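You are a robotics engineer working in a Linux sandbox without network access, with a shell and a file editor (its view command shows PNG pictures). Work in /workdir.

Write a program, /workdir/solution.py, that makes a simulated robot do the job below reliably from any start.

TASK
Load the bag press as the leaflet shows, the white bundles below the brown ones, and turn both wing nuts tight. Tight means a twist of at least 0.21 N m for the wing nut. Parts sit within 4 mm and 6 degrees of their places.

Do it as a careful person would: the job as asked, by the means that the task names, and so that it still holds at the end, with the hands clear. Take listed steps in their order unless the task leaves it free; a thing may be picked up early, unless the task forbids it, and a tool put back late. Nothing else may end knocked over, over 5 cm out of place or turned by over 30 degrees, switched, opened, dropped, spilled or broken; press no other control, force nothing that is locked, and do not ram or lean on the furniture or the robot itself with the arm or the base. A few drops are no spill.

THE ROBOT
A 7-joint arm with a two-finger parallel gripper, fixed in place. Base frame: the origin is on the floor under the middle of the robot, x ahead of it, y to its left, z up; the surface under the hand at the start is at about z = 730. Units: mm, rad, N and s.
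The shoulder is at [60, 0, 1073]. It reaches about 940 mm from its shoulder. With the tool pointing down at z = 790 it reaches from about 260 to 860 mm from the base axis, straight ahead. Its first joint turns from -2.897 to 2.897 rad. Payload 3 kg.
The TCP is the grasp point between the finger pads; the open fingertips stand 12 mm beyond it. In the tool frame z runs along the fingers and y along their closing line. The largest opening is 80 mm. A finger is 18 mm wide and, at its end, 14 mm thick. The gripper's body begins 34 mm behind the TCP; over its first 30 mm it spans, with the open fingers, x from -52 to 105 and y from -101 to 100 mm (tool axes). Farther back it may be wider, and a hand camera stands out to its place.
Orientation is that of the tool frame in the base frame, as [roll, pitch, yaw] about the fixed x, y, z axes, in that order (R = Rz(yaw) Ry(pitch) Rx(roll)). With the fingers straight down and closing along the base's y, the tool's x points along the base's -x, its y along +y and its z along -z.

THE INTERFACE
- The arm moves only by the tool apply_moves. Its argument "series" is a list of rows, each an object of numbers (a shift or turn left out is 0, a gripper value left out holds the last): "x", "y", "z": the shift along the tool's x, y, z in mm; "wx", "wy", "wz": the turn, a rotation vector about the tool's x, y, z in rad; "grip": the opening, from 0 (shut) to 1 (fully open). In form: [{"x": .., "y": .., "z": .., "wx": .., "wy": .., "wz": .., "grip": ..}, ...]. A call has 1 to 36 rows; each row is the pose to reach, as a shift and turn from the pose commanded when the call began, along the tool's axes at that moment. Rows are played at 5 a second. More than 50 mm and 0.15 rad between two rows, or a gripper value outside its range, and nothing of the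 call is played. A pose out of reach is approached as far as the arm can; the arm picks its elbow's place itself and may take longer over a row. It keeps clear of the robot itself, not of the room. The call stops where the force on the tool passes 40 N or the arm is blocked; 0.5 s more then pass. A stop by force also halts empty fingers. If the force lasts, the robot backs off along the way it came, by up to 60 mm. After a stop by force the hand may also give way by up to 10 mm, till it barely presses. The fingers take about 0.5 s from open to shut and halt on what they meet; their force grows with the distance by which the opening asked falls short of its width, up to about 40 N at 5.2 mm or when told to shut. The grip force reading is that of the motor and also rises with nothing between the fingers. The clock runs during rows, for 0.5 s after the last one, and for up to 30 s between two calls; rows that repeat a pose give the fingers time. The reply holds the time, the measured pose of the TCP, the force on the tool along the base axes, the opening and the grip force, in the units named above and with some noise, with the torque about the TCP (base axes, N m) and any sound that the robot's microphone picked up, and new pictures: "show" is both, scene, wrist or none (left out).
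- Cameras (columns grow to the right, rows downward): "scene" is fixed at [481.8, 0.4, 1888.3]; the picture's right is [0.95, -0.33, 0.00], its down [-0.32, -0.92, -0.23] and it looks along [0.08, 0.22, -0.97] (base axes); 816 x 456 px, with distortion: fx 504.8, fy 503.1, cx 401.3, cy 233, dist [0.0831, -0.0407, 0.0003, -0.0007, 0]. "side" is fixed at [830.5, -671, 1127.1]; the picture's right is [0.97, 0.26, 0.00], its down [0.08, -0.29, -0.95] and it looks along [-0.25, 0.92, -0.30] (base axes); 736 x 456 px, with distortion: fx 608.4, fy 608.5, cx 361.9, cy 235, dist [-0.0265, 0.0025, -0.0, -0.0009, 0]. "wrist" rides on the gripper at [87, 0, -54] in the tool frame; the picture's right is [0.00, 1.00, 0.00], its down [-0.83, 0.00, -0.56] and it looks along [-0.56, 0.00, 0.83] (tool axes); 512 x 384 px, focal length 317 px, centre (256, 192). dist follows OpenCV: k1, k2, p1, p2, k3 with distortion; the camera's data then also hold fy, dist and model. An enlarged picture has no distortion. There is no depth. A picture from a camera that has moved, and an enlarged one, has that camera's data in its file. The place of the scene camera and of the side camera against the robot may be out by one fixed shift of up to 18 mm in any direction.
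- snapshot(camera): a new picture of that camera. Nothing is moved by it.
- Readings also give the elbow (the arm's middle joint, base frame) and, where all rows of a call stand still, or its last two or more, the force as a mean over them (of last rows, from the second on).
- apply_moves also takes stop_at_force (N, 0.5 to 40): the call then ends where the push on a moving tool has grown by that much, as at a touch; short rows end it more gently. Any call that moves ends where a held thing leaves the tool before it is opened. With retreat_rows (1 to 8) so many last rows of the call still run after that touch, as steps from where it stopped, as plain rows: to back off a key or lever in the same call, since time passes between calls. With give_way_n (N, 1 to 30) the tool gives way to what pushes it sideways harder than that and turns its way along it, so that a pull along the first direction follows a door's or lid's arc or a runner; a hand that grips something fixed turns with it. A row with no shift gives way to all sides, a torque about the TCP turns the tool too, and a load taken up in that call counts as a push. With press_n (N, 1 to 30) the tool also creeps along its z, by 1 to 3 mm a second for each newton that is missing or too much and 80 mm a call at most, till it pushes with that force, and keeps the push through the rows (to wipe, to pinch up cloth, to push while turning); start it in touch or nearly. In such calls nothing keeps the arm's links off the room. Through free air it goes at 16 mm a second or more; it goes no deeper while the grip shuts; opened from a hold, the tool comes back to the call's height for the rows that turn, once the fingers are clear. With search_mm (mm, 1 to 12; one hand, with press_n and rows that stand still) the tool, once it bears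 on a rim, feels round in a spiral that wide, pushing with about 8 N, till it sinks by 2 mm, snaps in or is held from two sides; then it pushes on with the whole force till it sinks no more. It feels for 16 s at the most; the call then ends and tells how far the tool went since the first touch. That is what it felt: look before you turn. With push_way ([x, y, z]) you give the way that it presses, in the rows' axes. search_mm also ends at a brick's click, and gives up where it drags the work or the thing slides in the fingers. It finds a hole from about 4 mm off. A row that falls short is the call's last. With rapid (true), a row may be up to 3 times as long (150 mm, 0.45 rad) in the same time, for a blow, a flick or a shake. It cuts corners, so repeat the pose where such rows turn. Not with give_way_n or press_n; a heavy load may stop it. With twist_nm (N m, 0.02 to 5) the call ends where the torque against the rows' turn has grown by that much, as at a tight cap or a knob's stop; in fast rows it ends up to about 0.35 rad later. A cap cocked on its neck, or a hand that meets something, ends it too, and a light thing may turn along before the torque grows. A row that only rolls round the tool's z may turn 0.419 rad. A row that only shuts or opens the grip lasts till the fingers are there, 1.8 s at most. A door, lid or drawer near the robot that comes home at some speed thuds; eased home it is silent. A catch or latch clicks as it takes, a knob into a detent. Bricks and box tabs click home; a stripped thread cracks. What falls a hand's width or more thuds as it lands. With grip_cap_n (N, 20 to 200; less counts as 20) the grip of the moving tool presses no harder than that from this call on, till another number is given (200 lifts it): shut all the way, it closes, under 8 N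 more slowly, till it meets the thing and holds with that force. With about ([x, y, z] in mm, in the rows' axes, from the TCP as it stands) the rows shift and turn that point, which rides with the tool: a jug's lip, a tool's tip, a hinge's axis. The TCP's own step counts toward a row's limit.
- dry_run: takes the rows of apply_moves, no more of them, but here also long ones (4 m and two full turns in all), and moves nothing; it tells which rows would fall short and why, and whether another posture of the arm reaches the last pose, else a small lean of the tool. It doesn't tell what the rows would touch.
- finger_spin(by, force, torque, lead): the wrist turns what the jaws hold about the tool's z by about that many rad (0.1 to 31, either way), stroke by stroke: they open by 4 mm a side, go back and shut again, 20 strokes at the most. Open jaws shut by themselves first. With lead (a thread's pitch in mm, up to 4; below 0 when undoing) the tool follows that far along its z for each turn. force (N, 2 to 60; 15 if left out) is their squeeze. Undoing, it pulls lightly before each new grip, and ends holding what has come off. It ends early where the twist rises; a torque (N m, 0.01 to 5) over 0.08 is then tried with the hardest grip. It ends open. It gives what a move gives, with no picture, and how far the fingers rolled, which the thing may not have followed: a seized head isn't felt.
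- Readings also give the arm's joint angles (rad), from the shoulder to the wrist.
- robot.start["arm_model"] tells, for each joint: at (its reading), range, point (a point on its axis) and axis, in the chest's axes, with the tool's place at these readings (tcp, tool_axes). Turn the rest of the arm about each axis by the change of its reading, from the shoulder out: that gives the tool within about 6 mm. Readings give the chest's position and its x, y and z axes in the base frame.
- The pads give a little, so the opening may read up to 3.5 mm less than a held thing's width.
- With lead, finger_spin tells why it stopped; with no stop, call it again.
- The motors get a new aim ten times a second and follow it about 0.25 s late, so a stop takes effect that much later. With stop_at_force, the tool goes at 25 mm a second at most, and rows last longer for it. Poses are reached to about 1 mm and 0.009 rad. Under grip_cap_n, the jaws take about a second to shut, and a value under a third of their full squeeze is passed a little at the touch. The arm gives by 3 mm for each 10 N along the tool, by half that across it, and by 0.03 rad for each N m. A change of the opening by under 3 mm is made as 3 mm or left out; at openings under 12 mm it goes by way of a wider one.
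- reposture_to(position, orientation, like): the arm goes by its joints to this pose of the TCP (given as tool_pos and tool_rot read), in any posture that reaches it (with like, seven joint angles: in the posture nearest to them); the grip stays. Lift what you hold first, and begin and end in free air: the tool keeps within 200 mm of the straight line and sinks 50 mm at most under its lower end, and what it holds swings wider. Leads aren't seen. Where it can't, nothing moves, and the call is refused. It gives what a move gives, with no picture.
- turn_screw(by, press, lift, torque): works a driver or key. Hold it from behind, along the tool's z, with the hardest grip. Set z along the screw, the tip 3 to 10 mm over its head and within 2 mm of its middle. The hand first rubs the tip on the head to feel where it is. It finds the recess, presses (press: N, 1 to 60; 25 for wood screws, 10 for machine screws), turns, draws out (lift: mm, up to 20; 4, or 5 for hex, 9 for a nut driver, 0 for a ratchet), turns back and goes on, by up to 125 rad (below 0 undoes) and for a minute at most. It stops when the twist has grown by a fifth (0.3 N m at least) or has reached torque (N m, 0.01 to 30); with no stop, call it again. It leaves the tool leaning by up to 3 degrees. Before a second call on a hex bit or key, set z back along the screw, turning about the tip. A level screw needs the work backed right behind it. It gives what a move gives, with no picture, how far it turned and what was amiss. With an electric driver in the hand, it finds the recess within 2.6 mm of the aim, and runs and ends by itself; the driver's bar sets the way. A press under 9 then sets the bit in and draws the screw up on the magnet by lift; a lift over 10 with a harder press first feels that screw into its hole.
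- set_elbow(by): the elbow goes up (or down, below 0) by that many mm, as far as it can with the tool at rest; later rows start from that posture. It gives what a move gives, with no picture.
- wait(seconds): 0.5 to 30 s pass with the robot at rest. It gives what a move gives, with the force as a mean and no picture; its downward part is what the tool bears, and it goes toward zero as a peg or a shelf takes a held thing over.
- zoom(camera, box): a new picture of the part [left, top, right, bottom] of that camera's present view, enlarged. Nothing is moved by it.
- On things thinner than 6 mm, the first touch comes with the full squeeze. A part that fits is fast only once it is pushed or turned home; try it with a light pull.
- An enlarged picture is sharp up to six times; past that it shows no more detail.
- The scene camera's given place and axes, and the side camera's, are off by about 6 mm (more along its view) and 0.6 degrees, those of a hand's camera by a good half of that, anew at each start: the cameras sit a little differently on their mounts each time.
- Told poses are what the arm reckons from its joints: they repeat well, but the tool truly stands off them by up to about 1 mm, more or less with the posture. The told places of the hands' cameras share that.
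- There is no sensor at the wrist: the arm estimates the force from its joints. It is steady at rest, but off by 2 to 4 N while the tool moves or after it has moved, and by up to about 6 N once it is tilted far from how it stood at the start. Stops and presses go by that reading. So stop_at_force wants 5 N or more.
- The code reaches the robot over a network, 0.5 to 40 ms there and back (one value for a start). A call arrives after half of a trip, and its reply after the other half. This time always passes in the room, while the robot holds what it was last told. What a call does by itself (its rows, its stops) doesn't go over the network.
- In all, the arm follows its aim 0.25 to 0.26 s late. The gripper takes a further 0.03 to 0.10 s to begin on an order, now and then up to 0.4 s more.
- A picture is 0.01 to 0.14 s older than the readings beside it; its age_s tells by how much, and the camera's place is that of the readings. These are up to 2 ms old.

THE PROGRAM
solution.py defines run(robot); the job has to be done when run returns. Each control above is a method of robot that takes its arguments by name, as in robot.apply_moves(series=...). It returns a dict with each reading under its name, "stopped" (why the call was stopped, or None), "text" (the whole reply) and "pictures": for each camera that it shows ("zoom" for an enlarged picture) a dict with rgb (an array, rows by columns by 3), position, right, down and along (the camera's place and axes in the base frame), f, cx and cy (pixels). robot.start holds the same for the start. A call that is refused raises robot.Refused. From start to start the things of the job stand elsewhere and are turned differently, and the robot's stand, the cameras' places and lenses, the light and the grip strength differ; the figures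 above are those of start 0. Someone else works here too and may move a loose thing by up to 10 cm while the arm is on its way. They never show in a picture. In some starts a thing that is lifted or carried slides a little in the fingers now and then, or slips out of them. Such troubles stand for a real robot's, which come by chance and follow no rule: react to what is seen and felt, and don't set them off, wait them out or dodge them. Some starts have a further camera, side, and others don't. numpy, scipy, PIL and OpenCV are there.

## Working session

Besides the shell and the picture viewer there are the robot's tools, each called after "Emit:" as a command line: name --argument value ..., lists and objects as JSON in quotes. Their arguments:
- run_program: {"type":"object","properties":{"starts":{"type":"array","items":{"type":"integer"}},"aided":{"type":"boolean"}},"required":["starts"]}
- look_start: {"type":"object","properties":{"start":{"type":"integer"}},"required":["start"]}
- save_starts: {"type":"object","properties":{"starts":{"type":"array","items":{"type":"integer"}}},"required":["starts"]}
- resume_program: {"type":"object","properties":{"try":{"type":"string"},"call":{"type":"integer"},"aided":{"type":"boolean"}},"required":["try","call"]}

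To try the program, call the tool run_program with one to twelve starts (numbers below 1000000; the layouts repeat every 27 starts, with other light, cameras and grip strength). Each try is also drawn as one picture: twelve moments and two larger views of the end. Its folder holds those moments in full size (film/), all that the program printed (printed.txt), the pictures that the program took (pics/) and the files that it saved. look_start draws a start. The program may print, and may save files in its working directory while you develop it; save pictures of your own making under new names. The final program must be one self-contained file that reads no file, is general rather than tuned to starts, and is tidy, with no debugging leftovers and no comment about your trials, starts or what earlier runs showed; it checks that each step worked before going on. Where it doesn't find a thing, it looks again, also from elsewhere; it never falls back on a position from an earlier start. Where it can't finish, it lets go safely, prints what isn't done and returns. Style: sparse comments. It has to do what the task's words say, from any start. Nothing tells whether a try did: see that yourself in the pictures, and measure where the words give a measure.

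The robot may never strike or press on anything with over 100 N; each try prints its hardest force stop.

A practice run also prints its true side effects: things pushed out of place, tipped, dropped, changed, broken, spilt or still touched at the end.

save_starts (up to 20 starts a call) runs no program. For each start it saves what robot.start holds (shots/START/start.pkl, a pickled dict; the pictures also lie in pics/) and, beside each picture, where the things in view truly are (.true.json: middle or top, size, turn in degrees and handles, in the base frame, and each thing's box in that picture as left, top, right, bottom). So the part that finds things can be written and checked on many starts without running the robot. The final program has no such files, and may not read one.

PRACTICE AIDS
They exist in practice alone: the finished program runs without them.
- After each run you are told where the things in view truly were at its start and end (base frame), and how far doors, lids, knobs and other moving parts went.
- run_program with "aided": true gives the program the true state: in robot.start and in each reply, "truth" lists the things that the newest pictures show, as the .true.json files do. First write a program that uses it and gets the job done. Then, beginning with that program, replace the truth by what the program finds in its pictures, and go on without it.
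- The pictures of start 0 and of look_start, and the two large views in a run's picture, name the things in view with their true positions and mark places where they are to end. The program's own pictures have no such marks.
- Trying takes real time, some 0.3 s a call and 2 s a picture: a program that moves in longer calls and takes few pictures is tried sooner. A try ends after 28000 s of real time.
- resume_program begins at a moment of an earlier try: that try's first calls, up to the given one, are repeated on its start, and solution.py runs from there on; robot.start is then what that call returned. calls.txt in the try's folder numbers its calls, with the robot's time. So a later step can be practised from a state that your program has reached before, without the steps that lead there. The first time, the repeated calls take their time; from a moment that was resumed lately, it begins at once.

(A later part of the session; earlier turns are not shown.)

```bash
cd /workdir; cat src/f_room.py src/g_plan.py
```

```text
# ---------------------------------------------------------------- room for the hand

def skin(low, high, gap):
    """Points on the faces of a box."""
    points = np.array(list(product(*(np.linspace(a, b, math.ceil((b - a) / gap) + 1) for a, b in zip(low, high)))))
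    return points[((points == low) | (points == high)).any(1)]


def skin_of(kind, gap=12):
    x, y, z = SIZES[kind]
    return skin((-x / 2, -y / 2, 0), (x / 2, y / 2, z), gap)


BODY = np.vstack([skin((-52, -101, -110), (52, 101, -34), 11), skin((52, -50, -90), (105, 50, -42), 11),
                  skin((105, -50, -90), (117, 50, -60), 12), skin((-50, -50, -260), (50, 50, -110), 13)])
FINGER = np.vstack([skin((-9, 0, -11), (9, 14, 12), 5), skin((-10, 0, -34), (10, 26, -11), 7)])
LEAFLET_LEAN = radians(27)


def fingers(opening):
    one = FINGER + [0, opening / 2, 0]
    return np.vstack([one, one * [1, -1, 1]])


def tip_depth(pitch):
    """How far the fingertips stand under the TCP."""
    return 12 * math.cos(pitch) + 9 * abs(math.sin(pitch))


def box_of(thing):
    """The middle and the half sizes."""
    if thing.kind == "leaflet":
        return thing.pose.nudged([0, -6, 0, -LEAFLET_LEAN, 0, 0]) @ frame(0, 80, 150), np.array([222, 80, 160])
    half = np.array(SIZES[thing.kind]) / 2
    return thing.pose @ frame(z=half[2]), half


def middle_of(thing):
    return box_of(thing)[0].p


def gaps_to(points, thing):
    middle, half = box_of(thing)
    beyond = np.abs(middle.local(points)) - half
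    return np.linalg.norm(np.maximum(beyond, 0), axis=-1) + np.minimum(beyond.max(-1), 0)


def clearance(points, things):
    return min((gaps_to(points, thing).min() for thing in things), default=math.inf)


def overlap(slab, others):
    """Whether a slab would have to pass through any of the others."""
    x, y, z = np.array(SIZES[slab.kind]) / 2
    return clearance(slab.pose.place(skin((8 - x, 8 - y, z), (x - 8, y - 8, z), 10)), others) < 0


class Room:
    """What is known of the table. The parts of the press are posed in the frame of its bed, which stood at home."""

    def __init__(self):
        self.things = []
        self.bed = self.home = None
        self.parts = [Thing("bed", frame()), Thing("stud", frame(-STUD_X)), Thing("stud", frame(STUD_X))]
        self.area = self.airspace = None

    def of(self, *kinds):
        return [thing for thing in self.things if thing.kind in kinds]

    def press(self):
        return [Thing(part.kind, self.bed @ part.pose) for part in self.parts] if self.bed else []

    def obstacles(self, but=None):
        sure = [thing for thing in self.things if thing.kind != "metal" or thing.score > 0.22]
        return [thing for thing in sure if thing is not but] + self.press()

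    def layers(self):
        return sum(part.kind in ORDER for part in self.parts)

    def top(self):
        """The height of the stack over the table."""
        return sum(SIZES[part.kind][2] for part in self.parts if part.kind in COLOUR_OF)

    def stud(self, end):
        return self.bed.place([end * STUD_X, 0, STUD_HEIGHT])

    def seat(self, end):
        """Where the stud leaves the stack."""
        return self.bed.place([end * STUD_X, 0, self.top()])

    def forget(self, thing):
        self.things = [other for other in self.things if other is not thing]

    def add(self, thing):
        """It takes the place of what was thought to lie there."""
        def replaced(old):
            if old.kind == "leaflet" or (old.kind in COLOUR_OF) != (thing.kind in COLOUR_OF):
                return False
            if thing.kind in COLOUR_OF:
                return over(thing, old.pose.p, 5) or overlap(thing, [old])
            return length((middle_of(old) - middle_of(thing))[:2]) < 24

        self.things = [old for old in self.things if not replaced(old)] + [thing]

    def spare(self, tool, opening, but=None):
        """The room that the hand has left at this pose, beyond a margin."""
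        body, tips = tool.place(BODY), tool.place(fingers(opening)) + UP
        if tips[:, 2].min() < TABLE:
            return -math.inf
        return min(clearance(tips, self.obstacles(but)) - 1.5,
                   clearance(body, self.obstacles()) - 5, body[:, 2].min() - TABLE - 4)

    def hidden(self, point, eye):
        """Whether the press stands between the two."""
        ray = (eye - point) / length(eye - point)
        return clearance(point + np.outer(np.arange(0, min(400, length(eye - point)), 5), ray), self.press()) < 1

    def may_rest(self, slab):
        """Whether a slab could stay like this: not sunk into the table or the leaflet, and propped if it is raised."""
        points, level = slab.pose.place(skin_of(slab.kind)), middle_of(slab)[2]
        propped = level < TABLE + 35 or clearance(points[points[:, 2] > level - 2], self.obstacles()) < 30
        return propped and points[:, 2].min() > TABLE - 7 and clearance(points, self.of("leaflet")) > -15

    def floors(self, point):
        """The heights at which a small thing may lie here."""
        floors = [TABLE]
        for thing in self.of(*COLOUR_OF) + self.press():
            if thing.kind in COLOUR_OF and over(thing, point, 3):
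                floors.append(thing.pose.p[2] + SIZES[thing.kind][2])
                if thing.kind == "rest":
                    floors.append(floors[-1] + RIB_HEIGHT)
        return floors

    def mark_area(self, plan, base):
        """The table is free between the things on it, and beyond them as far as it is seen to be bare.

        The air is free over that area, and from there to the robot's base.
        """
        slabs = self.of(*COLOUR_OF) + self.press()[:1]
        corners = np.vstack([slab.pose.place(skin_of(slab.kind, 300)) for slab in slabs]
                            + [leaflet.pose.place([(-200, 0, 0), (200, 0, 0)]) for leaflet in self.of("leaflet")])
        hull = np.zeros(plan.seen.shape, np.uint8)
        cv2.fillConvexPoly(hull, cv2.convexHull(np.int32((corners - plan.points[0, 0])[:, :2] / plan.grain)), 1)
        beyond = plan.depth(1 - hull)
        bare = (cv2.blur(plan.maps["table"], (11, 11)) > 0.4) | (beyond < 45)
        area = np.uint8(hull | (beyond < 130) & (plan.depth(bare) > 80))
        outline = max(cv2.findContours(area, cv2.RETR_EXTERNAL, cv2.CHAIN_APPROX_SIMPLE)[0], key=cv2.contourArea)
        self.area = np.float32(outline[:, 0] * plan.grain + plan.points[0, 0, :2])
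        self.airspace = cv2.convexHull(np.float32([*self.area, base[:2]]))

    def inside(self, point):
        """How far the point lies within that area."""
        return cv2.pointPolygonTest(self.area, (float(point[0]), float(point[1])), True)

    def off_the_walls(self, pose):
        """The pose, drawn toward the press till it is known to be in the open."""
        while cv2.pointPolygonTest(self.airspace, pose.p[:2].tolist(), True) < -30:
            pose = pose.shifted(10 * way(heading(self.bed.p - pose.p)))
        return pose


# ---------------------------------------------------------------- planning

CARRY = TABLE + 195
HOP = 70.0


@dataclass
class Grasp:
    tool: Pose
    opening: float
    width: tuple
    pitch: float = 0.0
    lean: float = 0.0

    def holding(self, thing, tool):
        """The thing in the tool frame, once the jaws have centred it and squared it up."""
        pose = tool.nudged([0, 0, 0, -self.lean, 0, 0]).inverse() @ thing.pose
        return Thing(thing.kind, pose.shifted([0, -middle_of(Thing(thing.kind, pose))[1], 0]))


def pressing_poses(point, angle, upright=False):
    """Tool poses with the shut fingertips on the point. Only upright ones touch it with their pads."""
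    for pitch, turn in product((0,) if upright else (0, 25, -25, 35, 15, -15), range(0, 360, 15)):
        R = hand_at(angle + radians(turn), radians(pitch))
        yield Pose(point - R @ [-9 * np.sign(pitch), 0, 12], R)


def pinch(points):
    """For a thing's points in the tool frame: the middle of what the fingers would close on, and the risk of a slip."""
    def between(aside, deeper):
        return points[(np.abs(points[:, 0] - aside) < 9) & (points[:, 2] < 12 + deeper)]

    held, shifted = between(0, 0), [between(*shift) for shift in ((-1.5, 0), (1.5, 0), (0, -1.5), (0, 1.5))]
    if min(map(len, shifted)) < 12:
        return 0.0, math.inf
    low, high = held[:, 1].min(), held[:, 1].max()
    left, right = held[held[:, 1] < low + 0.7, ::2], held[held[:, 1] > high - 0.7, ::2]
    slant = np.linalg.norm(left[:, None] - right, axis=-1).min() / max(high - low, 3)
    a, b, c, d = (np.ptp(part[:, 1]) for part in shifted)
    return (low + high) / 2, slant + (abs(a - b) + abs(c - d)) / 6


class Planner:
    def __init__(self, arm, camera, room):
        self.arm, self.chain, self.camera, self.room = arm, arm.chain, camera, room

    def leeway(self, pose):
        """The room that the wrist and the forearm have left at this pose; below 0 where it is out of reach."""
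        joints = self.chain.solve(pose)
        if joints is None:
            return -math.inf
        return clearance(self.chain.limbs(joints), self.room.press() + self.room.of("leaflet")) - LIMB_RADIUS

    def reaches(self, *poses):
        return all(self.leeway(pose) > 3 for pose in poses)

    def roll_to(self, pose):
        return abs(self.chain.roll_of(pose) - self.arm.joints[6])

    def best(self, options, but, enough=4.0, least=0.0):
        """Of (cost, grasp) pairs, the cheapest grasp that is in reach and has room; a tight one costs more."""
        rated = []
        for cost, grasp in sorted(options, key=lambda pair: pair[0]):
            if rated and cost >= min(rated)[0]:
                break
            spare = self.chain.slack(grasp.tool) / 2 - 0.5
            for above in (0, 9, 18):
                if spare >= least:
                    spare = min(spare, self.room.spare(grasp.tool.shifted(above * UP), grasp.opening, but))
            if spare >= least:
                spare = min(spare, self.leeway(grasp.tool) / 2, self.leeway(grasp.tool.lifted_to(CARRY)))
            if spare >= least:
                rated.append((cost + 5 * max(0, enough - spare), len(rated), grasp))
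        return min(rated)[2] if rated else None

    def passable(self, path, load, things, margin):
        cloud = np.vstack([BODY[::3], load])
        return all(clearance(pose.place(cloud), things) > margin and self.chain.solve(pose, 0.03) is not None
                   for pose in path)

    def route(self, goal, load):
        """An arc to the goal; by way of the nearer part of the table where the direct one is tight."""
        start, chain = self.arm.aim, self.chain
        cloud, things = np.vstack([BODY[::3], load]), self.room.of("leaflet")
        tight = min(20, *(clearance(pose.place(cloud), things) for pose in (start, goal))) - 1
        path = self.arm.sweep(start, goal)
        for radius in (660, 540):
            if self.passable(path, load, things, tight):
                break
            near = [Pose(chain.polar(chain.azimuth(pose.p), min(chain.radius(pose.p), radius), max(pose.p[2], CARRY)),
                         hand_at(chain.azimuth(pose.p) + pi - chain.roll_of(pose))) for pose in (start, goal)]
            stops = [start, *near, goal]
            path = [pose for a, b in zip(stops, stops[1:]) for pose in self.arm.sweep(a, b)]
        return path

    def low_route(self, goal, load):
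        """An arc close over the table, if nothing stands in its way."""
        path = self.arm.sweep(self.arm.aim, goal)
        over_table = all(pose.place(BODY)[:, 2].min() > TABLE + 25 and self.leeway(pose) > 15 for pose in path)
        return path if over_table and self.passable(path, load, self.room.obstacles(), 15) else None

    def viewpoints(self, point, angles=(), ahead=0.0, z=None):
        """Poses with the point in sight of the hand's camera, at these headings first."""
        chain = self.chain
        azimuth, z = chain.azimuth(point), z or max(CARRY, point[2] + 170)
        poses = sorted((Pose(at_height(point + ahead * way(a), z), hand_at(a)) for a in angles), key=self.roll_to)
        near = chain.polar(azimuth, min(chain.radius(point), 775), z)
        poses += [Pose(near, hand_at(azimuth + radians(turn))) for turn in (180, 250, 110, 300, 215, 145, 360)]
        for pose in map(self.room.off_the_walls, poses):
            clear = self.room.spare(pose, 80) > 5 and not self.room.hidden(point, self.camera.pose_at(pose).p)
            if clear and self.reaches(pose):
                yield pose

    def slab_grasps(self, slab, shifts, pitches=(0,), leans=(0,), lifts=(0,)):
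        """A lean points the fingers outward across the slab, to reach farther."""
        for end, pitch, lean, opening in product((0, pi), np.radians(pitches), np.radians(leans), (68, 62)):
            along = slab.pose @ frame(yaw=end)
            outward = -lean * np.sign(along.local(self.chain.shoulder)[1])
            R = hand_at(0, pitch) @ rotation([outward, 0, 0])
            depth = -(fingers(opening) @ R[2]).min()
            width = (40, 56) if "bundle" in slab.kind else (52, 58.5 + 10 * lean)
            for shift, lift in product(shifts, lifts):
                tool = along @ Pose(np.array([-shift, -9 * R[1, 2], 1.5 + lift + depth]), R)
                cost = 0.2 * abs(shift - 20) + 15 * abs(pitch) + 80 * lean + lift + 68 - opening
                yield cost + 0.3 * self.roll_to(tool), Grasp(tool, opening, width, pitch, outward)

    def slab_grasp(self, slab, but, least=0.0):
        """The hand holds it off its middle, to fit between the studs with its camera."""
        shifts = (20, 30, 40, 0, -20, -40) if slab.kind == "beam" else (20, 30, 40)
        return self.best(self.slab_grasps(slab, shifts), but, least=least)

    def awkward_grasp(self, slab, but, least=0.0, lifts=(0,)):
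        """Any hold that will do to move a slab. Only the beam is thick and firm enough for leaning fingers."""
        leans = (0, 6, 11) if slab.kind == "beam" and self.far_out(slab) else (0,)
        grasps = self.slab_grasps(slab, range(-60, 61, 20), (0, 12, -12, 24, -24, 34), leans, lifts)
        return self.best(grasps, but, least=least)

    def far_out(self, slab):
        return self.chain.slack(Pose(slab.pose.p + 20 * UP, hand_at(0))) < 10

    def can_press(self, tool, slab):
        return self.chain.slack(tool) > 4 and self.room.spare(tool, 0, slab) > 0 and self.reaches(tool)

    def pull_down(self, slab):
        """A tool pose with the shut fingers on a leaning slab, and a shift that draws it off its prop."""
        (x, y, z), normal = SIZES[slab.kind], slab.pose.R[:, 2]
        edge = np.sign(slab.pose.R[2, 1]) * (abs(slab.pose.R[2, 1]) > 0.8)
        footprint = slab.pose.place(skin_of(slab.kind)) * [1, 1, 0] + (TABLE + 5) * UP
        options = []
        for turn, along in product(range(0, 360, 30), (0, -0.2, 0.2, -0.35, 0.35)):
            shift = 60 * way(heading(normal) + radians(turn))
            path = footprint + np.outer([0.25, 1], shift)[:, None]
            blocked = sum((gaps_to(path, thing) < 0).mean() * (1 if thing in self.room.of(*ORDER) else 3)
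                          for thing in self.room.obstacles(slab))
            cost = 200 * blocked + 0.1 * abs(wrap(turn, 360)) + 30 * abs(along)
            cost -= min(self.room.inside(slab.pose.p + shift), 30)
            point = slab.pose.place([along * x, edge * y / 2, z - abs(edge) * z / 2])
            options.append((cost, len(options), point, shift))
        for _, _, point, shift in sorted(options):
            for tool in pressing_poses(point, slab.pose.yaw):
                if self.can_press(tool, slab) and self.can_press(tool.shifted(shift), slab):
                    return tool, shift
        raise Trouble(f"there is no room to get at the {slab.kind}")

    def drag(self, slab, upright):
        """A tool pose with the shut fingers on a slab, and shifts that slide it toward where it can be gripped."""
        x, y, z = SIZES[slab.kind]
        for along, across in product((0, -0.3, 0.3), repeat=2):
            tools = list(pressing_poses(slab.pose.place([along * x, across * y, z]), slab.pose.yaw, upright))
            tool, shifts = self.slide_path(slab, tools)
            if tool:
                return (tool, shifts) if shifts else None
        return None

    def slide_path(self, slab, tools, step=12):
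        """Searches a grid for the best way; gives the tool pose that goes farthest along it, and its shifts.

        Where there is no other way, the slab may nudge loose slabs aside.
        """
        room, others = self.room, self.room.obstacles(slab)
        fixed = [thing for thing in others if thing not in room.of(*ORDER)]
        outline = slab.pose.place(skin_of(slab.kind))

        def shift(node):
            return yawed(slab.pose.yaw) @ [*node, 0] * step

        @cache
        def works(tool, node):
            return self.can_press(tools[tool].shifted(shift(node)), slab)

        tight = min(6, clearance(outline, others) - 2)
        edge = min(25, room.inside(slab.pose.p)) - 25
        queue, done, path, limit = [(0.0, [(0, 0)])], set(), [], 150
        while queue and queue[0][0] < limit:
            cost, nodes = heapq.heappop(queue)
            node = nodes[-1]
            if node in done:
                continue
            done.add(node)
            moved, gap = Thing(slab.kind, slab.pose.shifted(shift(node))), clearance(outline + shift(node), others)
            if gap < -10 or clearance(outline + shift(node), fixed) < tight or room.inside(moved.pose.p) < edge:
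                continue
            if not any(all(works(tool, node) for node in nodes[-2:]) for tool in range(len(tools))):
                continue
            if len(nodes) > 1 and self.slab_grasp(moved, slab, least=5):
                path = nodes
                break
            if not path and self.awkward_grasp(moved, slab, least=2 * (len(nodes) > 1)):
                path, limit = nodes, cost + 14
            for i, j in product((-1, 0, 1), repeat=2):
                more = math.hypot(i, j) * (1 + max(0, 18 - gap) / 8 + 6 * (gap < tight))
                heapq.heappush(queue, (cost + more, nodes + [(node[0] + i, node[1] + j)]))
        legs = [len(list(takewhile(partial(works, tool), path[:14]))) for tool in range(len(tools))]
        return tools[np.argmax(legs)] if path else None, [shift(node) for node in path[1:max(legs)]]

    def washer_grasp(self, washer):
        """On the rest it lies on a rib, which the fingertips may only pass by its sides."""
        rests = self.room.of("rest") if TABLE + 12 < washer.pose.p[2] < TABLE + 20 else []
        along = rests[0].pose.yaw if rests else 0.0
        options = []
        for turn, pitch in product(range(0, 360, 10), np.radians([0, 8, -8, 15, -15])):
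            askew = abs(wrap(turn - 90, 180)) * bool(rests)
            sunk = rests and askew <= 30
            R = hand_at(along + radians(turn), pitch)
            if sunk:
                tool = Pose(washer.pose.p + 2 * UP - 8 * R[:, 2], R)
            else:
                tool = Pose(washer.pose.p + 0.8 * UP - R @ [-7 * np.sign(pitch), 0, 12], R)
            cost = 5 * (not sunk) + 60 * abs(pitch) + 0.05 * askew + 0.3 * self.roll_to(tool)
            options.append((cost, Grasp(tool, 40, (26, 32), pitch)))
        return self.best(options, washer)

    def over_nut(self, nut, point, angle, pitch):
        """With the fingertips just clear of what the nut lies on."""
        floor = underside(nut) if underside(nut) > TABLE + 5 else TABLE
        return Pose(at_height(point, floor + 1.6 + tip_depth(pitch)), hand_at(angle, pitch))

    def raising_grasp(self, nut, but):
        """A lying nut, by its wing tips and from its upper side."""
        options = []
        pitches = ((pi, 42), (pi, 35), (0, -26), (pi, 30), (0, -20)) if tilt_of(nut) < 1.75 else ((pi, 10), (0, -10))
        for turn, pitch in pitches:
            tool = self.over_nut(nut, nut.pose.place([0, 0, 19]), heading(nut.pose.R[:, 2]) + turn, radians(pitch))
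            options.append((len(options), Grasp(tool, 62, (45, 52), radians(pitch))))
        return self.best(options, but, enough=2)

    def loose_grasp(self, nut):
        """Any hold that will do to move a nut."""
        span, points = heading(nut.pose.R[:, 1]), nut.pose.place(nut_skin())
        options = []
        for turn, pitch, off in product(range(0, 360, 10), (0, 15, -15, 25, -28, 32, 38, 44), range(-24, 25, 4)):
            angle = span + radians(turn)
            tool = self.over_nut(nut, middle_of(nut) + off * way(angle), angle, radians(pitch))
            local = tool.local(points)
            middle, risk = pinch(local)
            if risk < math.inf:
                opening = min(80, 2 * np.abs(local[:, 1] - middle).max() + 13)
                grasp = Grasp(tool @ frame(y=middle), opening, (1.2, 54), radians(pitch))
                off_the_pads = max(abs(local[:, 0].mean()), local[:, 2].mean() - 3)
                options.append((20 * min(risk, 0.8) + 4 * off_the_pads + 0.2 * abs(pitch), grasp))
        return self.best(options, nut, enough=3)

    def standing_grasp(self, nut):
        options = []
        for end in (0, pi):
            tool = Pose(nut.pose.place([0, 0, 19]), hand_at(nut.pose.yaw + end))
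            options.append((self.roll_to(tool), Grasp(tool, 62, (45, 52))))
        return self.best(options, nut)

    def suits_nut(self, nut):
        """Whether a nut that is let go like this can be taken the next step on."""
        if tilt_of(nut) > radians(45):
            return self.raising_grasp(nut, None)
        return self.standing_grasp(Thing("nut", frame(*nut.pose.p[:2], TABLE, heading(nut.pose.R[:, 1]) - pi / 2)))

    def press_shift(self, thing):
        """A hold on an end of the beam, and a pose for the bed that is a little farther from a thing beside it."""
        room, outline, options = self.room, skin_of("bed"), []
        gap = gaps_to(middle_of(thing), Thing("bed", room.bed))
        tight = min(5, clearance(room.bed.place(outline), room.things))
        for end, side, turn in product((-1, 1), (-1, 1), (0, pi)):
            pivot, hold = frame(-end * STUD_X), Pose(np.array([end * STUD_X, 0, room.top() + 4]), hand_at(turn))
            for bed in (room.bed @ frame(21 * side), room.bed @ pivot @ frame(yaw=0.1 * side) @ pivot.inverse()):
                off, askew = bed.apart(room.home)
                gain = gaps_to(middle_of(thing), Thing("bed", bed)) - gap
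                free = off < 44 and askew < radians(24) and clearance(bed.place(outline), room.things) > tight
                if 3 < gap < 90 and gain > 4 and free and self.chain.solve(bed @ hold, 0.25) is not None:
                    options.append((self.roll_to(bed @ hold) - gain, len(options), hold, bed))
        return min(options)[2:] if options else None

    def free_spots(self):
        """Places with room around them; those far from the table's edges first, in case something falls."""
        chain, room = self.chain, self.room
        azimuth = chain.azimuth(room.bed.p)
        spots = [chain.polar(azimuth + radians(turn), radius, TABLE + 5)
                 for turn in range(-60, 61, 3) for radius in range(400, 751, 25)]
        rated = []
        for spot in spots:
            gap, inside = clearance(spot, room.obstacles()), room.inside(spot)
            if gap > 40 and inside > 25:
                effort = 0.2 * abs(chain.radius(spot) - 580) + 0.15 * length(spot - self.arm.pose.p)
                space = min(gap, 70) + min(clearance(spot, room.press()), 140) + min(inside, 160)
                rated.append((effort - space, len(rated), spot))
        return [spot for _, _, spot in sorted(rated)]

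    def setting_down(self, held, pitch, opening, suits):
        """A tool pose with this pitch that lays the held thing on a free spot."""
        cloud, corners = skin_of(held.kind), skin_of(held.kind, 300)
        hanging = Thing(held.kind, Pose(0 * UP, hand_at(0, pitch)) @ held.pose)
        z = TABLE + max(1.6 + tip_depth(pitch), -underside(hanging) - 1.2)
        for spot in self.free_spots():
            poses = [Pose(at_height(spot, z), hand_at(radians(turn), pitch)) for turn in range(0, 360, 15)]
            for tool in sorted(poses, key=self.roll_to):
                laid = Thing(held.kind, tool @ held.pose)
                within = min(map(self.room.inside, laid.pose.place(corners)))
                if within < 5 or clearance(laid.pose.place(cloud), self.room.obstacles()) < 15:
                    continue
                easy = all(self.chain.solve(pose, 0.25) is not None for pose in (tool, tool.lifted_to(CARRY)))
                clear = easy and self.leeway(tool) > 8 and self.room.spare(tool.shifted(6 * UP), opening) > 0
                if clear and suits(laid):
                    return tool
        raise Trouble("no free place on the table")
```

```bash
cd /workdir; cat src/i_eyes.py
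```

```text
# ---------------------------------------------------------------- looking

def outline_of(kind):
    return {"washer": washer_outline, "nut": nut_outline}.get(kind, lambda eye: slab_outline(kind, eye))


def stands(nut):
    return tilt_of(nut) < radians(25)


def lies_level(nut):
    """With both wing tips at one height."""
    return tilt_of(nut) > radians(78) and abs(nut.pose.R[2, 1]) < 0.15


class Eyes:
    def __init__(self, robot, hand):
        self.hand, self.arm, self.plan, self.room = hand, hand.arm, hand.plan, hand.room
        self.chain, self.wrist = self.arm.chain, self.plan.camera
        self.scene = Camera(robot, "scene")
        first = View(robot.start["pictures"]["scene"])
        self.middle = first.on_level(first.middle, TABLE)
        self.table_tone = None
        self.skews = cycle((0, 0.4, -0.4))

    def park(self, other_side=False):
        """Takes the arm out of the scene camera's way."""
        middle = self.chain.azimuth(self.room.bed.p if self.room.bed else self.middle)
        side = -1 if (middle > 0) != other_side else 1
        azimuth = np.clip(middle + side * radians(82), -radians(105), radians(105))
        self.hand.fly(Pose(self.chain.polar(azimuth, 340, TABLE + 350), hand_at(azimuth + pi)), 80)

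    def wanted(self):
        """How many of each slab lie about."""
        placed = [part.kind for part in self.room.press()]
        return {kind: (ORDER.count(kind) or 1) - placed.count(kind) for kind in COLOUR_OF}

    def likely(self, view):
        """Tells things that may be parts from what only looks like one. Small ones may have bounced far."""
        room = self.room

        def test(thing):
            on_table = room.area is None or room.inside(thing.pose.p) > (-100 if thing.kind in COLOUR_OF else -250)
            in_reach = 260 < self.chain.radius(thing.pose.p) < 960
            stayed = thing.kind != "rest" or all(length(rest.pose.p - thing.pose.p) < 30 for rest in room.of("rest"))
            return on_table and in_reach and stayed and not room.hidden(middle_of(thing), view.pose.p)

        return test

    def read_scene(self, view):
        room, likely = self.room, self.likely(view)
        slabs = find_all_slabs(view, self.middle, 900, 3, self.wanted(), likely, 0.25)
        room.things = (find_leaflet(view, self.middle) or room.of("leaflet")) + slabs
        room.things += filter(likely, find_metal(view, self.middle, 900, 2, room.things + room.press()))

    def survey(self, other_side=False):
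        self.park(other_side)
        view = self.scene.snapshot()
        self.read_scene(view)
        return view

    def slabs_in(self, view, middle):
        return find_all_slabs(view, middle, 330, 2, self.wanted(), self.likely(view), 0.5)

    def wide_view(self, point, angle, ahead):
        """Yields one, if there is a place to take it from."""
        for pose in islice(self.plan.viewpoints(point, [angle], ahead, TABLE + 290), 1):
            self.hand.fly(pose, 80)
            yield self.wrist.snapshot()

    def wide_views(self, point, turns):
        """From about these headings, taken against the way from the robot to the point."""
        point = at_height(point, TABLE + STUD_HEIGHT + 25)
        return [view for turn in turns for view in self.wide_view(point, self.chain.azimuth(point) + turn, 90)]

    def note_things(self, view, point):
        room = self.room
        for slab in self.slabs_in(view, point):
            room.add(slab)
        metal = find_metal(view, point, 300, 1.25, room.things + room.press())
        for beam in (part for part in room.press() if part.kind == "beam"):
            on_top = find_metal(view, beam.pose.p, 150, 1.25, [], room.seat(0)[2])
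            metal += [thing for thing in on_top if over(beam, thing.pose.p, 0)]
        studs = view.project([room.stud(-1), room.stud(1)])
        for thing in filter(self.likely(view), metal):
            apart = np.linalg.norm(studs - view.project(middle_of(thing)), axis=1).min() > 20
            if apart and clearance(middle_of(thing), room.of("washer", "nut")) > 8:
                room.add(thing)

    def look_around(self, point):
        for view in self.wide_views(point, [pi]):
            self.note_things(view, point)

    def look_beside_press(self, side):
        """The side is a heading in the bed's frame."""
        point = self.room.bed.place(way(side) * [160, 70, 0] + 10 * UP)
        for view in self.wide_view(point, self.room.bed.yaw + side, 50):
            self.note_things(view, point)

    def get_bearings(self):
        """Finds the press and the parts, and calibrates both cameras on them."""
        room = self.room
        room.things, room.bed, room.area = [], None, None
        self.scene.base = self.wrist.base = self.wrist.mount = frame()
        for other_side in (False, True):
            scene = self.survey(other_side)
            if room.of("bed"):
                break
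        else:
            raise Trouble("the press isn't to be found")
        seen = [thing for thing in room.things if thing.kind in COLOUR_OF]
        room.bed = rough = room.of("bed")[0].pose
        room.things = room.of("leaflet")
        views = self.calibrate()
        self.table_tone, room.home = views[0].table_tone(), room.bed
        pairs = [(rough.p, room.bed.p)]
        for view in views:
            for slab, old in product(self.slabs_in(view, room.bed.p), seen):
                if slab.kind == old.kind and length(slab.pose.p - room.bed.p - old.pose.p + rough.p) < 20:
                    pairs.append((old.pose.p, slab.pose.p))
        self.register(scene, pairs)
        self.read_scene(self.scene.corrected(scene))
        room.mark_area(Plan(scene, room.bed.p, 1000, TABLE, 4), self.chain.shoulder)

    def register(self, view, pairs):
        """Shifts, turns and raises the scene camera so that it sees things where they were measured."""
        seen, measured = (np.array([complex(*p[:2]) for p in side]) for side in zip(*pairs))
        a, b = seen - seen.mean(), measured - measured.mean()
        gain = (np.vdot(a, b) + 1e4) / (np.vdot(a, a) + 1e4)
        eye, R = view.told.p, yawed(np.angle(gain))
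        foot = measured.mean() + gain * (complex(*eye[:2]) - seen.mean())
        self.scene.base = Pose(np.array([foot.real, foot.imag, TABLE + abs(gain) * (eye[2] - TABLE)]) - R @ eye, R)

    def along_bed(self):
        """Both headings, the handier first."""
        bed = self.room.bed
        return sorted((bed.yaw, bed.yaw + pi), key=lambda angle: self.plan.roll_to(Pose(bed.p, hand_at(angle))))

    def calibrate(self):
        """Looks at the studs from far and near, and from opposite sides; gives two wide views of the bed."""
        arm, room, wrist = self.arm, self.room, self.wrist
        wide, looks, offsets, skew = [], [], [], next(self.skews)

        def look(end):
            view = wrist.zoom(room.stud(end), 22)
            looks.append((end, view))
            offsets.append(view.told.p - (arm.pose @ wrist.eye).p)

        for angle in self.chain.azimuth(room.bed.p) + skew + np.array([pi, 0]):
            self.hand.fly(Pose(at_height(room.bed.p + 80 * way(angle), TABLE + 290), hand_at(angle)), 80)
            wide.append(wrist.snapshot())
            guesses = [room.bed] + [bed.pose for bed in find_slabs(wide[-1], "bed", room.bed.p, 300, 2, 1)]
            bed, share = max((refit_slab(wide[-1], "bed", guess) for guess in guesses), key=lambda pair: pair[1])
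            if share < 0.35:
                raise Trouble("the press isn't where it seemed to be")
            room.bed = frame(*bed.p[:2], TABLE, room.bed.yaw + wrap(bed.yaw - room.bed.yaw, pi))
            for end in (-1, 1):
                look(end)
        self.adjust(looks, 16, 21)
        self.adjust(looks, 12, 12)
        for angle in np.add(self.along_bed(), skew):
            for end in (-1, 1):
                tip = room.stud(end)
                self.hand.fly(Pose(tip + 60 * UP - 45 * way(angle), hand_at(angle)))
                look(end)
                arm.move(Pose(tip + 22 * UP, hand_at(angle)))
                look(end)
        wrist.base = frame(*-np.mean(offsets, axis=0))
        self.adjust(looks, 12, 15)
        self.adjust(looks, 6, 6)
        if self.adjust(looks, 3, 0) < 0.7:
            raise Trouble("the hand's camera couldn't be calibrated")
        return [wrist.corrected(view) for view in wide]

    def adjust(self, looks, reach, depth):
        """Fits the bed's pose and the camera's mount to the looks at the studs; gives the share that agree."""
        bed, wrist = self.room.bed, self.wrist
        sightings = []
        for end, view in looks:
            tip, share = fit_stud(wrist.corrected(view), self.room.stud(end), reach, depth)
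            ray = view.pose.local(tip.p)
            if share > 0.52:
                sightings.append((wrist.base @ view.told, [end * STUD_X, 0, STUD_HEIGHT], ray[:2] / ray[2]))
        spread = np.array([30, 30, 0.7, 0.2, 4, 4, 8, 0.01, 0.01, 0.01])

        def poses(x):
            return bed.lifted_to(TABLE) @ frame(*x[:4]), frame().nudged(x[4:])

        def misses(x):
            placed, mount = poses(x)
            tips = [((told @ mount).local(placed.place(tip)), ray) for told, tip, ray in sightings]
            return np.concatenate([x / spread] + [(tip[:2] - ray * tip[2]) / 0.3 for tip, ray in tips])

        fit = least_squares(misses, np.zeros(10), x_scale=spread, loss="soft_l1", f_scale=2)
        fit = least_squares(misses, fit.x, x_scale=spread, loss="cauchy", f_scale=2)
        self.room.bed, wrist.mount = poses(fit.x)
        return np.sum(0.3 * np.linalg.norm(fit.fun[10:].reshape(-1, 2), axis=1) < 0.8) / len(looks)

    def over_stud(self, end, angle, radius):
        tip = self.room.stud(end)
        self.hand.fly(Pose(tip + 70 * UP - 55 * way(angle), hand_at(angle)), 80)
        return self.wrist.zoom(tip, radius)

    def stud_tip(self, end, angle):
        pose, share = fit_stud(self.over_stud(end, angle, 18), self.room.stud(end), 8)
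        return pose.p if share > 0.55 else None

    def find_bed(self):
        """For when the press has been moved: looks for its topmost long part."""
        room = self.room
        part = [part for part in room.parts if part.kind in ("bed", "board", "beam")][-1]
        angle = self.along_bed()[0]
        self.hand.fly(Pose(at_height(room.bed.p + 40 * way(angle), part.pose.p[2] + TABLE + 320), hand_at(angle)), 80)
        view = self.wrist.snapshot()
        guesses = [room.bed @ part.pose @ frame(yaw=radians(turn)) for turn in range(-44, 45, 2)]
        found = search_edges(view, outline_of(part.kind), guesses, 120, 2)[:4]
        pose, share = max((fit_slab(view, part.kind, pose) for _, pose in found), key=lambda pair: pair[1])
        if share > 0.55:
            room.bed = pose.lifted_to(room.bed.p[2])

    def find_studs(self):
        """Measures again where the press stands."""
        room = self.room
        for _ in range(2):
            angle = self.along_bed()[0]
            a, b = (self.stud_tip(end, angle) for end in (-1, 1))
            if a is not None and b is not None and abs(length(b - a) - 2 * STUD_X) < 2:
                room.bed = Pose(at_height((a + b) / 2, room.bed.p[2]), yawed(heading(b - a)))
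                return
            self.find_bed()
        raise Trouble("the studs aren't to be seen")

    def find_stud(self, end):
        """The same, for work at one stud."""
        room = self.room
        for angle in self.along_bed():
            tip = self.stud_tip(end, angle)
            if tip is not None:
                room.bed = room.bed.shifted(tip - room.stud(end))
                return
            self.find_bed()
        raise Trouble("the stud isn't to be seen")

    def look_along(self, slab, skip=0):
        top = slab.pose.place([0, 0, SIZES[slab.kind][2]])
        angles = slab.pose.yaw, slab.pose.yaw + pi
        poses = list(islice(self.plan.viewpoints(top + UP, angles, SIZES[slab.kind][0] / 2 - 50), skip + 1))
        if not poses:
            raise Trouble(f"there is no place to look at the {slab.kind} from")
        self.hand.fly(poses[-1], 80)
        return self.wrist.snapshot()

    def measure_slab(self, slab):
        """Looks till it is found where it was expected; None if it isn't there."""
        room, failures = self.room, 0
        for _ in range(4):
            room.forget(slab)
            view = self.look_along(slab, failures)
            found = self.slabs_in(view, slab.pose.p)
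            for thing in found:
                room.add(thing)
            near = [thing for thing in found if thing.kind == slab.kind and length(thing.pose.p - slab.pose.p) < 150]
            if not near:
                near = self.by_edges(view, slab)
            if not near:
                failures += 1
                if failures == 2:
                    break
                continue
            expected, slab = slab.pose, min(near, key=lambda thing: length(thing.pose.p - slab.pose.p))
            if length(slab.pose.p - expected.p) < 20 and abs(wrap(slab.pose.yaw - expected.yaw, pi)) < 0.15:
                return slab
        return None

    def by_edges(self, view, slab):
        """Where a slab touches something of its own colour, only its edges tell it."""
        pose, share = refit_slab(view, slab.kind, slab.pose)
        slab = Thing(slab.kind, pose.lifted_to(TABLE), share)
        others = self.room.of(*COLOUR_OF) + self.room.press()
        if share < (0.55 if "bundle" in slab.kind else 0.75) or overlap(slab, others):
            return []
        if not has_colour(view, slab.kind, pose, self.table_tone):
            return []
        self.room.add(slab)
        return [slab]

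    def fallen_slab(self, kind, point):
        """A slab near the point that leans on other things or lies on them, if there is one. Flat ones are noted."""
        room, turns = self.room, np.radians([180, 290, 70])
        others = [thing for thing in room.things if thing.kind in COLOUR_OF and thing.kind != kind]
        others += [part for part in room.press() if part.kind in COLOUR_OF]

        def flat(slab):
            return middle_of(slab)[2] - TABLE - SIZES[kind][2] / 2 + 15 * tilt_of(slab) < 4

        views, looks = self.wide_views(point, turns), 0
        for slab in find_fallen(views, kind, at_height(point, TABLE), room.top(), self.table_tone):
            if slab.score < 0.48 or looks == 3:
                break
            if overlap(slab, others) or not room.may_rest(slab):
                continue
            others.append(slab)
            if not flat(slab):
                looks += 1
                slab = fit_fallen(self.wide_views(middle_of(slab), turns), kind, slab.pose)
            if slab.score > 0.55 and flat(slab):
                room.add(Thing(kind, frame(*slab.pose.p[:2], TABLE, slab.pose.yaw), slab.score))
            elif slab.score > 0.55 and room.may_rest(slab):
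                room.things = [old for old in room.things if old.kind != kind or not over(slab, old.pose.p, 20)]
                return slab
        return None

    def identify(self, view, place):
        """The washer or nut near that place, if there is one."""
        room, point = self.room, middle_of(place)
        floors = room.floors(place.pose.p)
        base = min(floors, key=lambda z: abs(z - place.pose.p[2]))
        things = [Thing("nut", *fit_nut(view, point, 25, base)), Thing("washer", *fit_washer(view, point, 25, floors))]
        for prop in room.press()[:1] + room.of("rest"):
            if gaps_to(point, prop) < 30:
                pose, share = fit_leaning_washer(view, point, 25, prop)
                things.append(Thing("washer", pose, share - 0.15))
        things = [thing for thing in things if thing.score > 0.45 and greyness(view, thing, self.table_tone) > 0.45]
        return max(things, key=lambda thing: thing.score, default=None)

    def measure_metal(self, place):
        """Tells a washer from a nut, and measures it from two sides; None if it is neither."""
        room, thing, views = self.room, place, []
        room.forget(place)
        for pose in self.plan.viewpoints(middle_of(place) + 15 * UP):
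            if views and pose.apart(self.arm.pose)[1] < 0.5:
                continue
            self.hand.fly(pose, 80)
            views.append(self.wrist.zoom(middle_of(thing), 50))
            if len(views) == 2:
                break
            thing = self.identify(views[0], place)
            if not thing:
                return None
        if not views:
            return None
        spread = [3, 3, 3, 0.15, 0.15, 0.15 * (thing.kind == "nut")]
        guesses = [thing.pose]
        if thing.kind == "nut" and stands(thing):
            # Its sides mirror the table, so its tilt can't be told; it stands flat on its hub.
            thing.pose = frame(*thing.pose.place(HUB_HEIGHT * UP) - HUB_HEIGHT * UP, thing.pose.yaw)
            spread, guesses = [3, 3, 1, 0, 0, 0.15], []
        guesses += [slid_onto(thing, floor, views[0].pose.p) for floor in room.floors(middle_of(thing))]
        fits = [fit_pose(views, outline_of(thing.kind), guess, spread, [4, 3, 2, 1.5, 1, 0.8]) for guess in guesses]
        thing.pose, thing.score = max(fits, key=lambda pair: pair[1])
        if thing.score < 0.44 or min(length((thing.pose.p - room.stud(end))[:2]) for end in (-1, 1)) < 6:
            return None
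        if tilt_of(thing) < radians(6):
            thing.pose = frame(*thing.pose.p, thing.pose.yaw)
        floor = min(room.floors(middle_of(thing)), key=lambda z: abs(z - underside(thing)))
        if abs(floor - underside(thing)) < 5.5:
            thing.pose = slid_onto(thing, floor, np.mean([view.pose.p for view in views], axis=0))
        room.add(thing)
        return thing

    def confirm_metal_near(self, slab):
        """A speck on the table may have been taken for a part that is in the way."""
        for place in self.room.obstacles():
            if place in self.room.of("metal") and gaps_to(place.pose.p, slab) < 100:
                self.measure_metal(place)

    def check(self, thing):
        """A last look from close above, which also places a bundle's end more exactly."""
        if thing.kind in COLOUR_OF:
            pose, share = fit_slab(self.wrist.snapshot(), thing.kind, thing.pose)
        else:
            view, spread = self.wrist.zoom(middle_of(thing), 32), [1.5, 1.5, 1.5, 0.03, 0.03, 0.03]
            pose, share = fit_pose([view], outline_of(thing.kind), thing.pose, spread, [3, 2.5, 2, 1.5, 1, 0.7])
        if share < (0.55 if thing.kind in ("board", "beam") else 0.35) or length(pose.p - thing.pose.p) > 3.5:
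            raise Trouble(f"the {thing.kind} isn't where it was")
        if "bundle" in thing.kind:
            thing.pose = thing.pose @ frame(thing.pose.local(pose.p)[0])

    def in_hand(self):
        """Measures how the held thing sits in the fingers, where it may have slid or tilted."""
        held, tool = self.hand.held, self.arm.pose
        if held.kind in COLOUR_OF:
            view, spread, reaches = self.wrist.snapshot(), [0, 1, 3, 0, 0.08, 0.02], [4, 3, 2, 1.2, 0.8, 0.5]
        else:
            tilt = 0.1 if held.kind == "washer" else 0.01
            view, spread, reaches = self.wrist.zoom(tool.p, 28), [2, 2, 2, tilt, tilt, 0], [2.5, 2, 1.5, 1, 0.7, 0.5]
        slides = [frame().nudged([0, 0, z, 0, pitch, 0]) for z, pitch in ((0, 0), (3, 0), (-3, 0), (0, 0.1), (0, -0.1))]
        fits = [fit_pose([view], outline_of(held.kind), tool @ slide @ held.pose, spread, reaches) for slide in slides]
        pose, share = max(fits, key=lambda pair: pair[1] - 0.04 * (pair is not fits[0]))
        if share > (0.48 if held.kind == "nut" else 0.75):
            held.pose = tool.inverse() @ pose
        return share

    def top_slab(self, kind):
        """The best fit of a new slab of this kind on the stack, rated by its short edges."""
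        expected = self.room.bed @ frame(z=self.room.top())
        view = self.look_along(Thing(kind, expected))
        guesses = [expected @ frame(yaw=radians(turn)) for turn in range(-30, 31, 2)]
        _, pose = search_edges(view, outline_of(kind), guesses, 30, 1.2)[0]
        pose, _ = fit_pose([view], outline_of(kind), pose, [4, 4, 1, 0, 0, 0.03], [3, 2, 1.5, 1.2])

        def cross_edges(eye):
            points, tangents = slab_outline(kind, eye)
            across = np.abs(tangents[:, 0]) < 1
            return points[across], tangents[across]

        _, share = fit_pose([view], cross_edges, pose, [0.1, 0, 0, 0, 0, 0], [1.2])
        return Thing(kind, pose, share)

    def washer_on(self, end):
        seat = self.room.seat(end)
        view = self.over_stud(end, self.along_bed()[0], 36)
        pose, share = fit_washer(view, seat, 6, [seat[2]])
        return share > 0.5 and length(pose.p - seat) < 4

    def nut_on(self, end):
        """The nut on a stud, if there is one."""
        room = self.room
        tip = room.stud(end)
        view = self.over_stud(end, self.chain.azimuth(tip) + pi + 1.5, 40)
        guesses = [frame(*tip - depth * UP, radians(turn)) for depth in (3, 7, 11) for turn in range(0, 180, 6)]
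        nut = Thing("nut", *best_fit(view, nut_outline, guesses, 8, 0.5, [2, 2, 3, 0, 0, 0.1], 5))
        if nut.score < 0.4 or greyness(view, nut, self.table_tone) < 0.45:
            return None
        sight = view.pose.p - nut.pose.p
        nut.pose = nut.pose.shifted(sight * (tip[2] - 9 - nut.pose.p[2]) / sight[2])
        room.bed = room.bed.shifted(at_height(nut.pose.p - tip, 0))
        return nut
```

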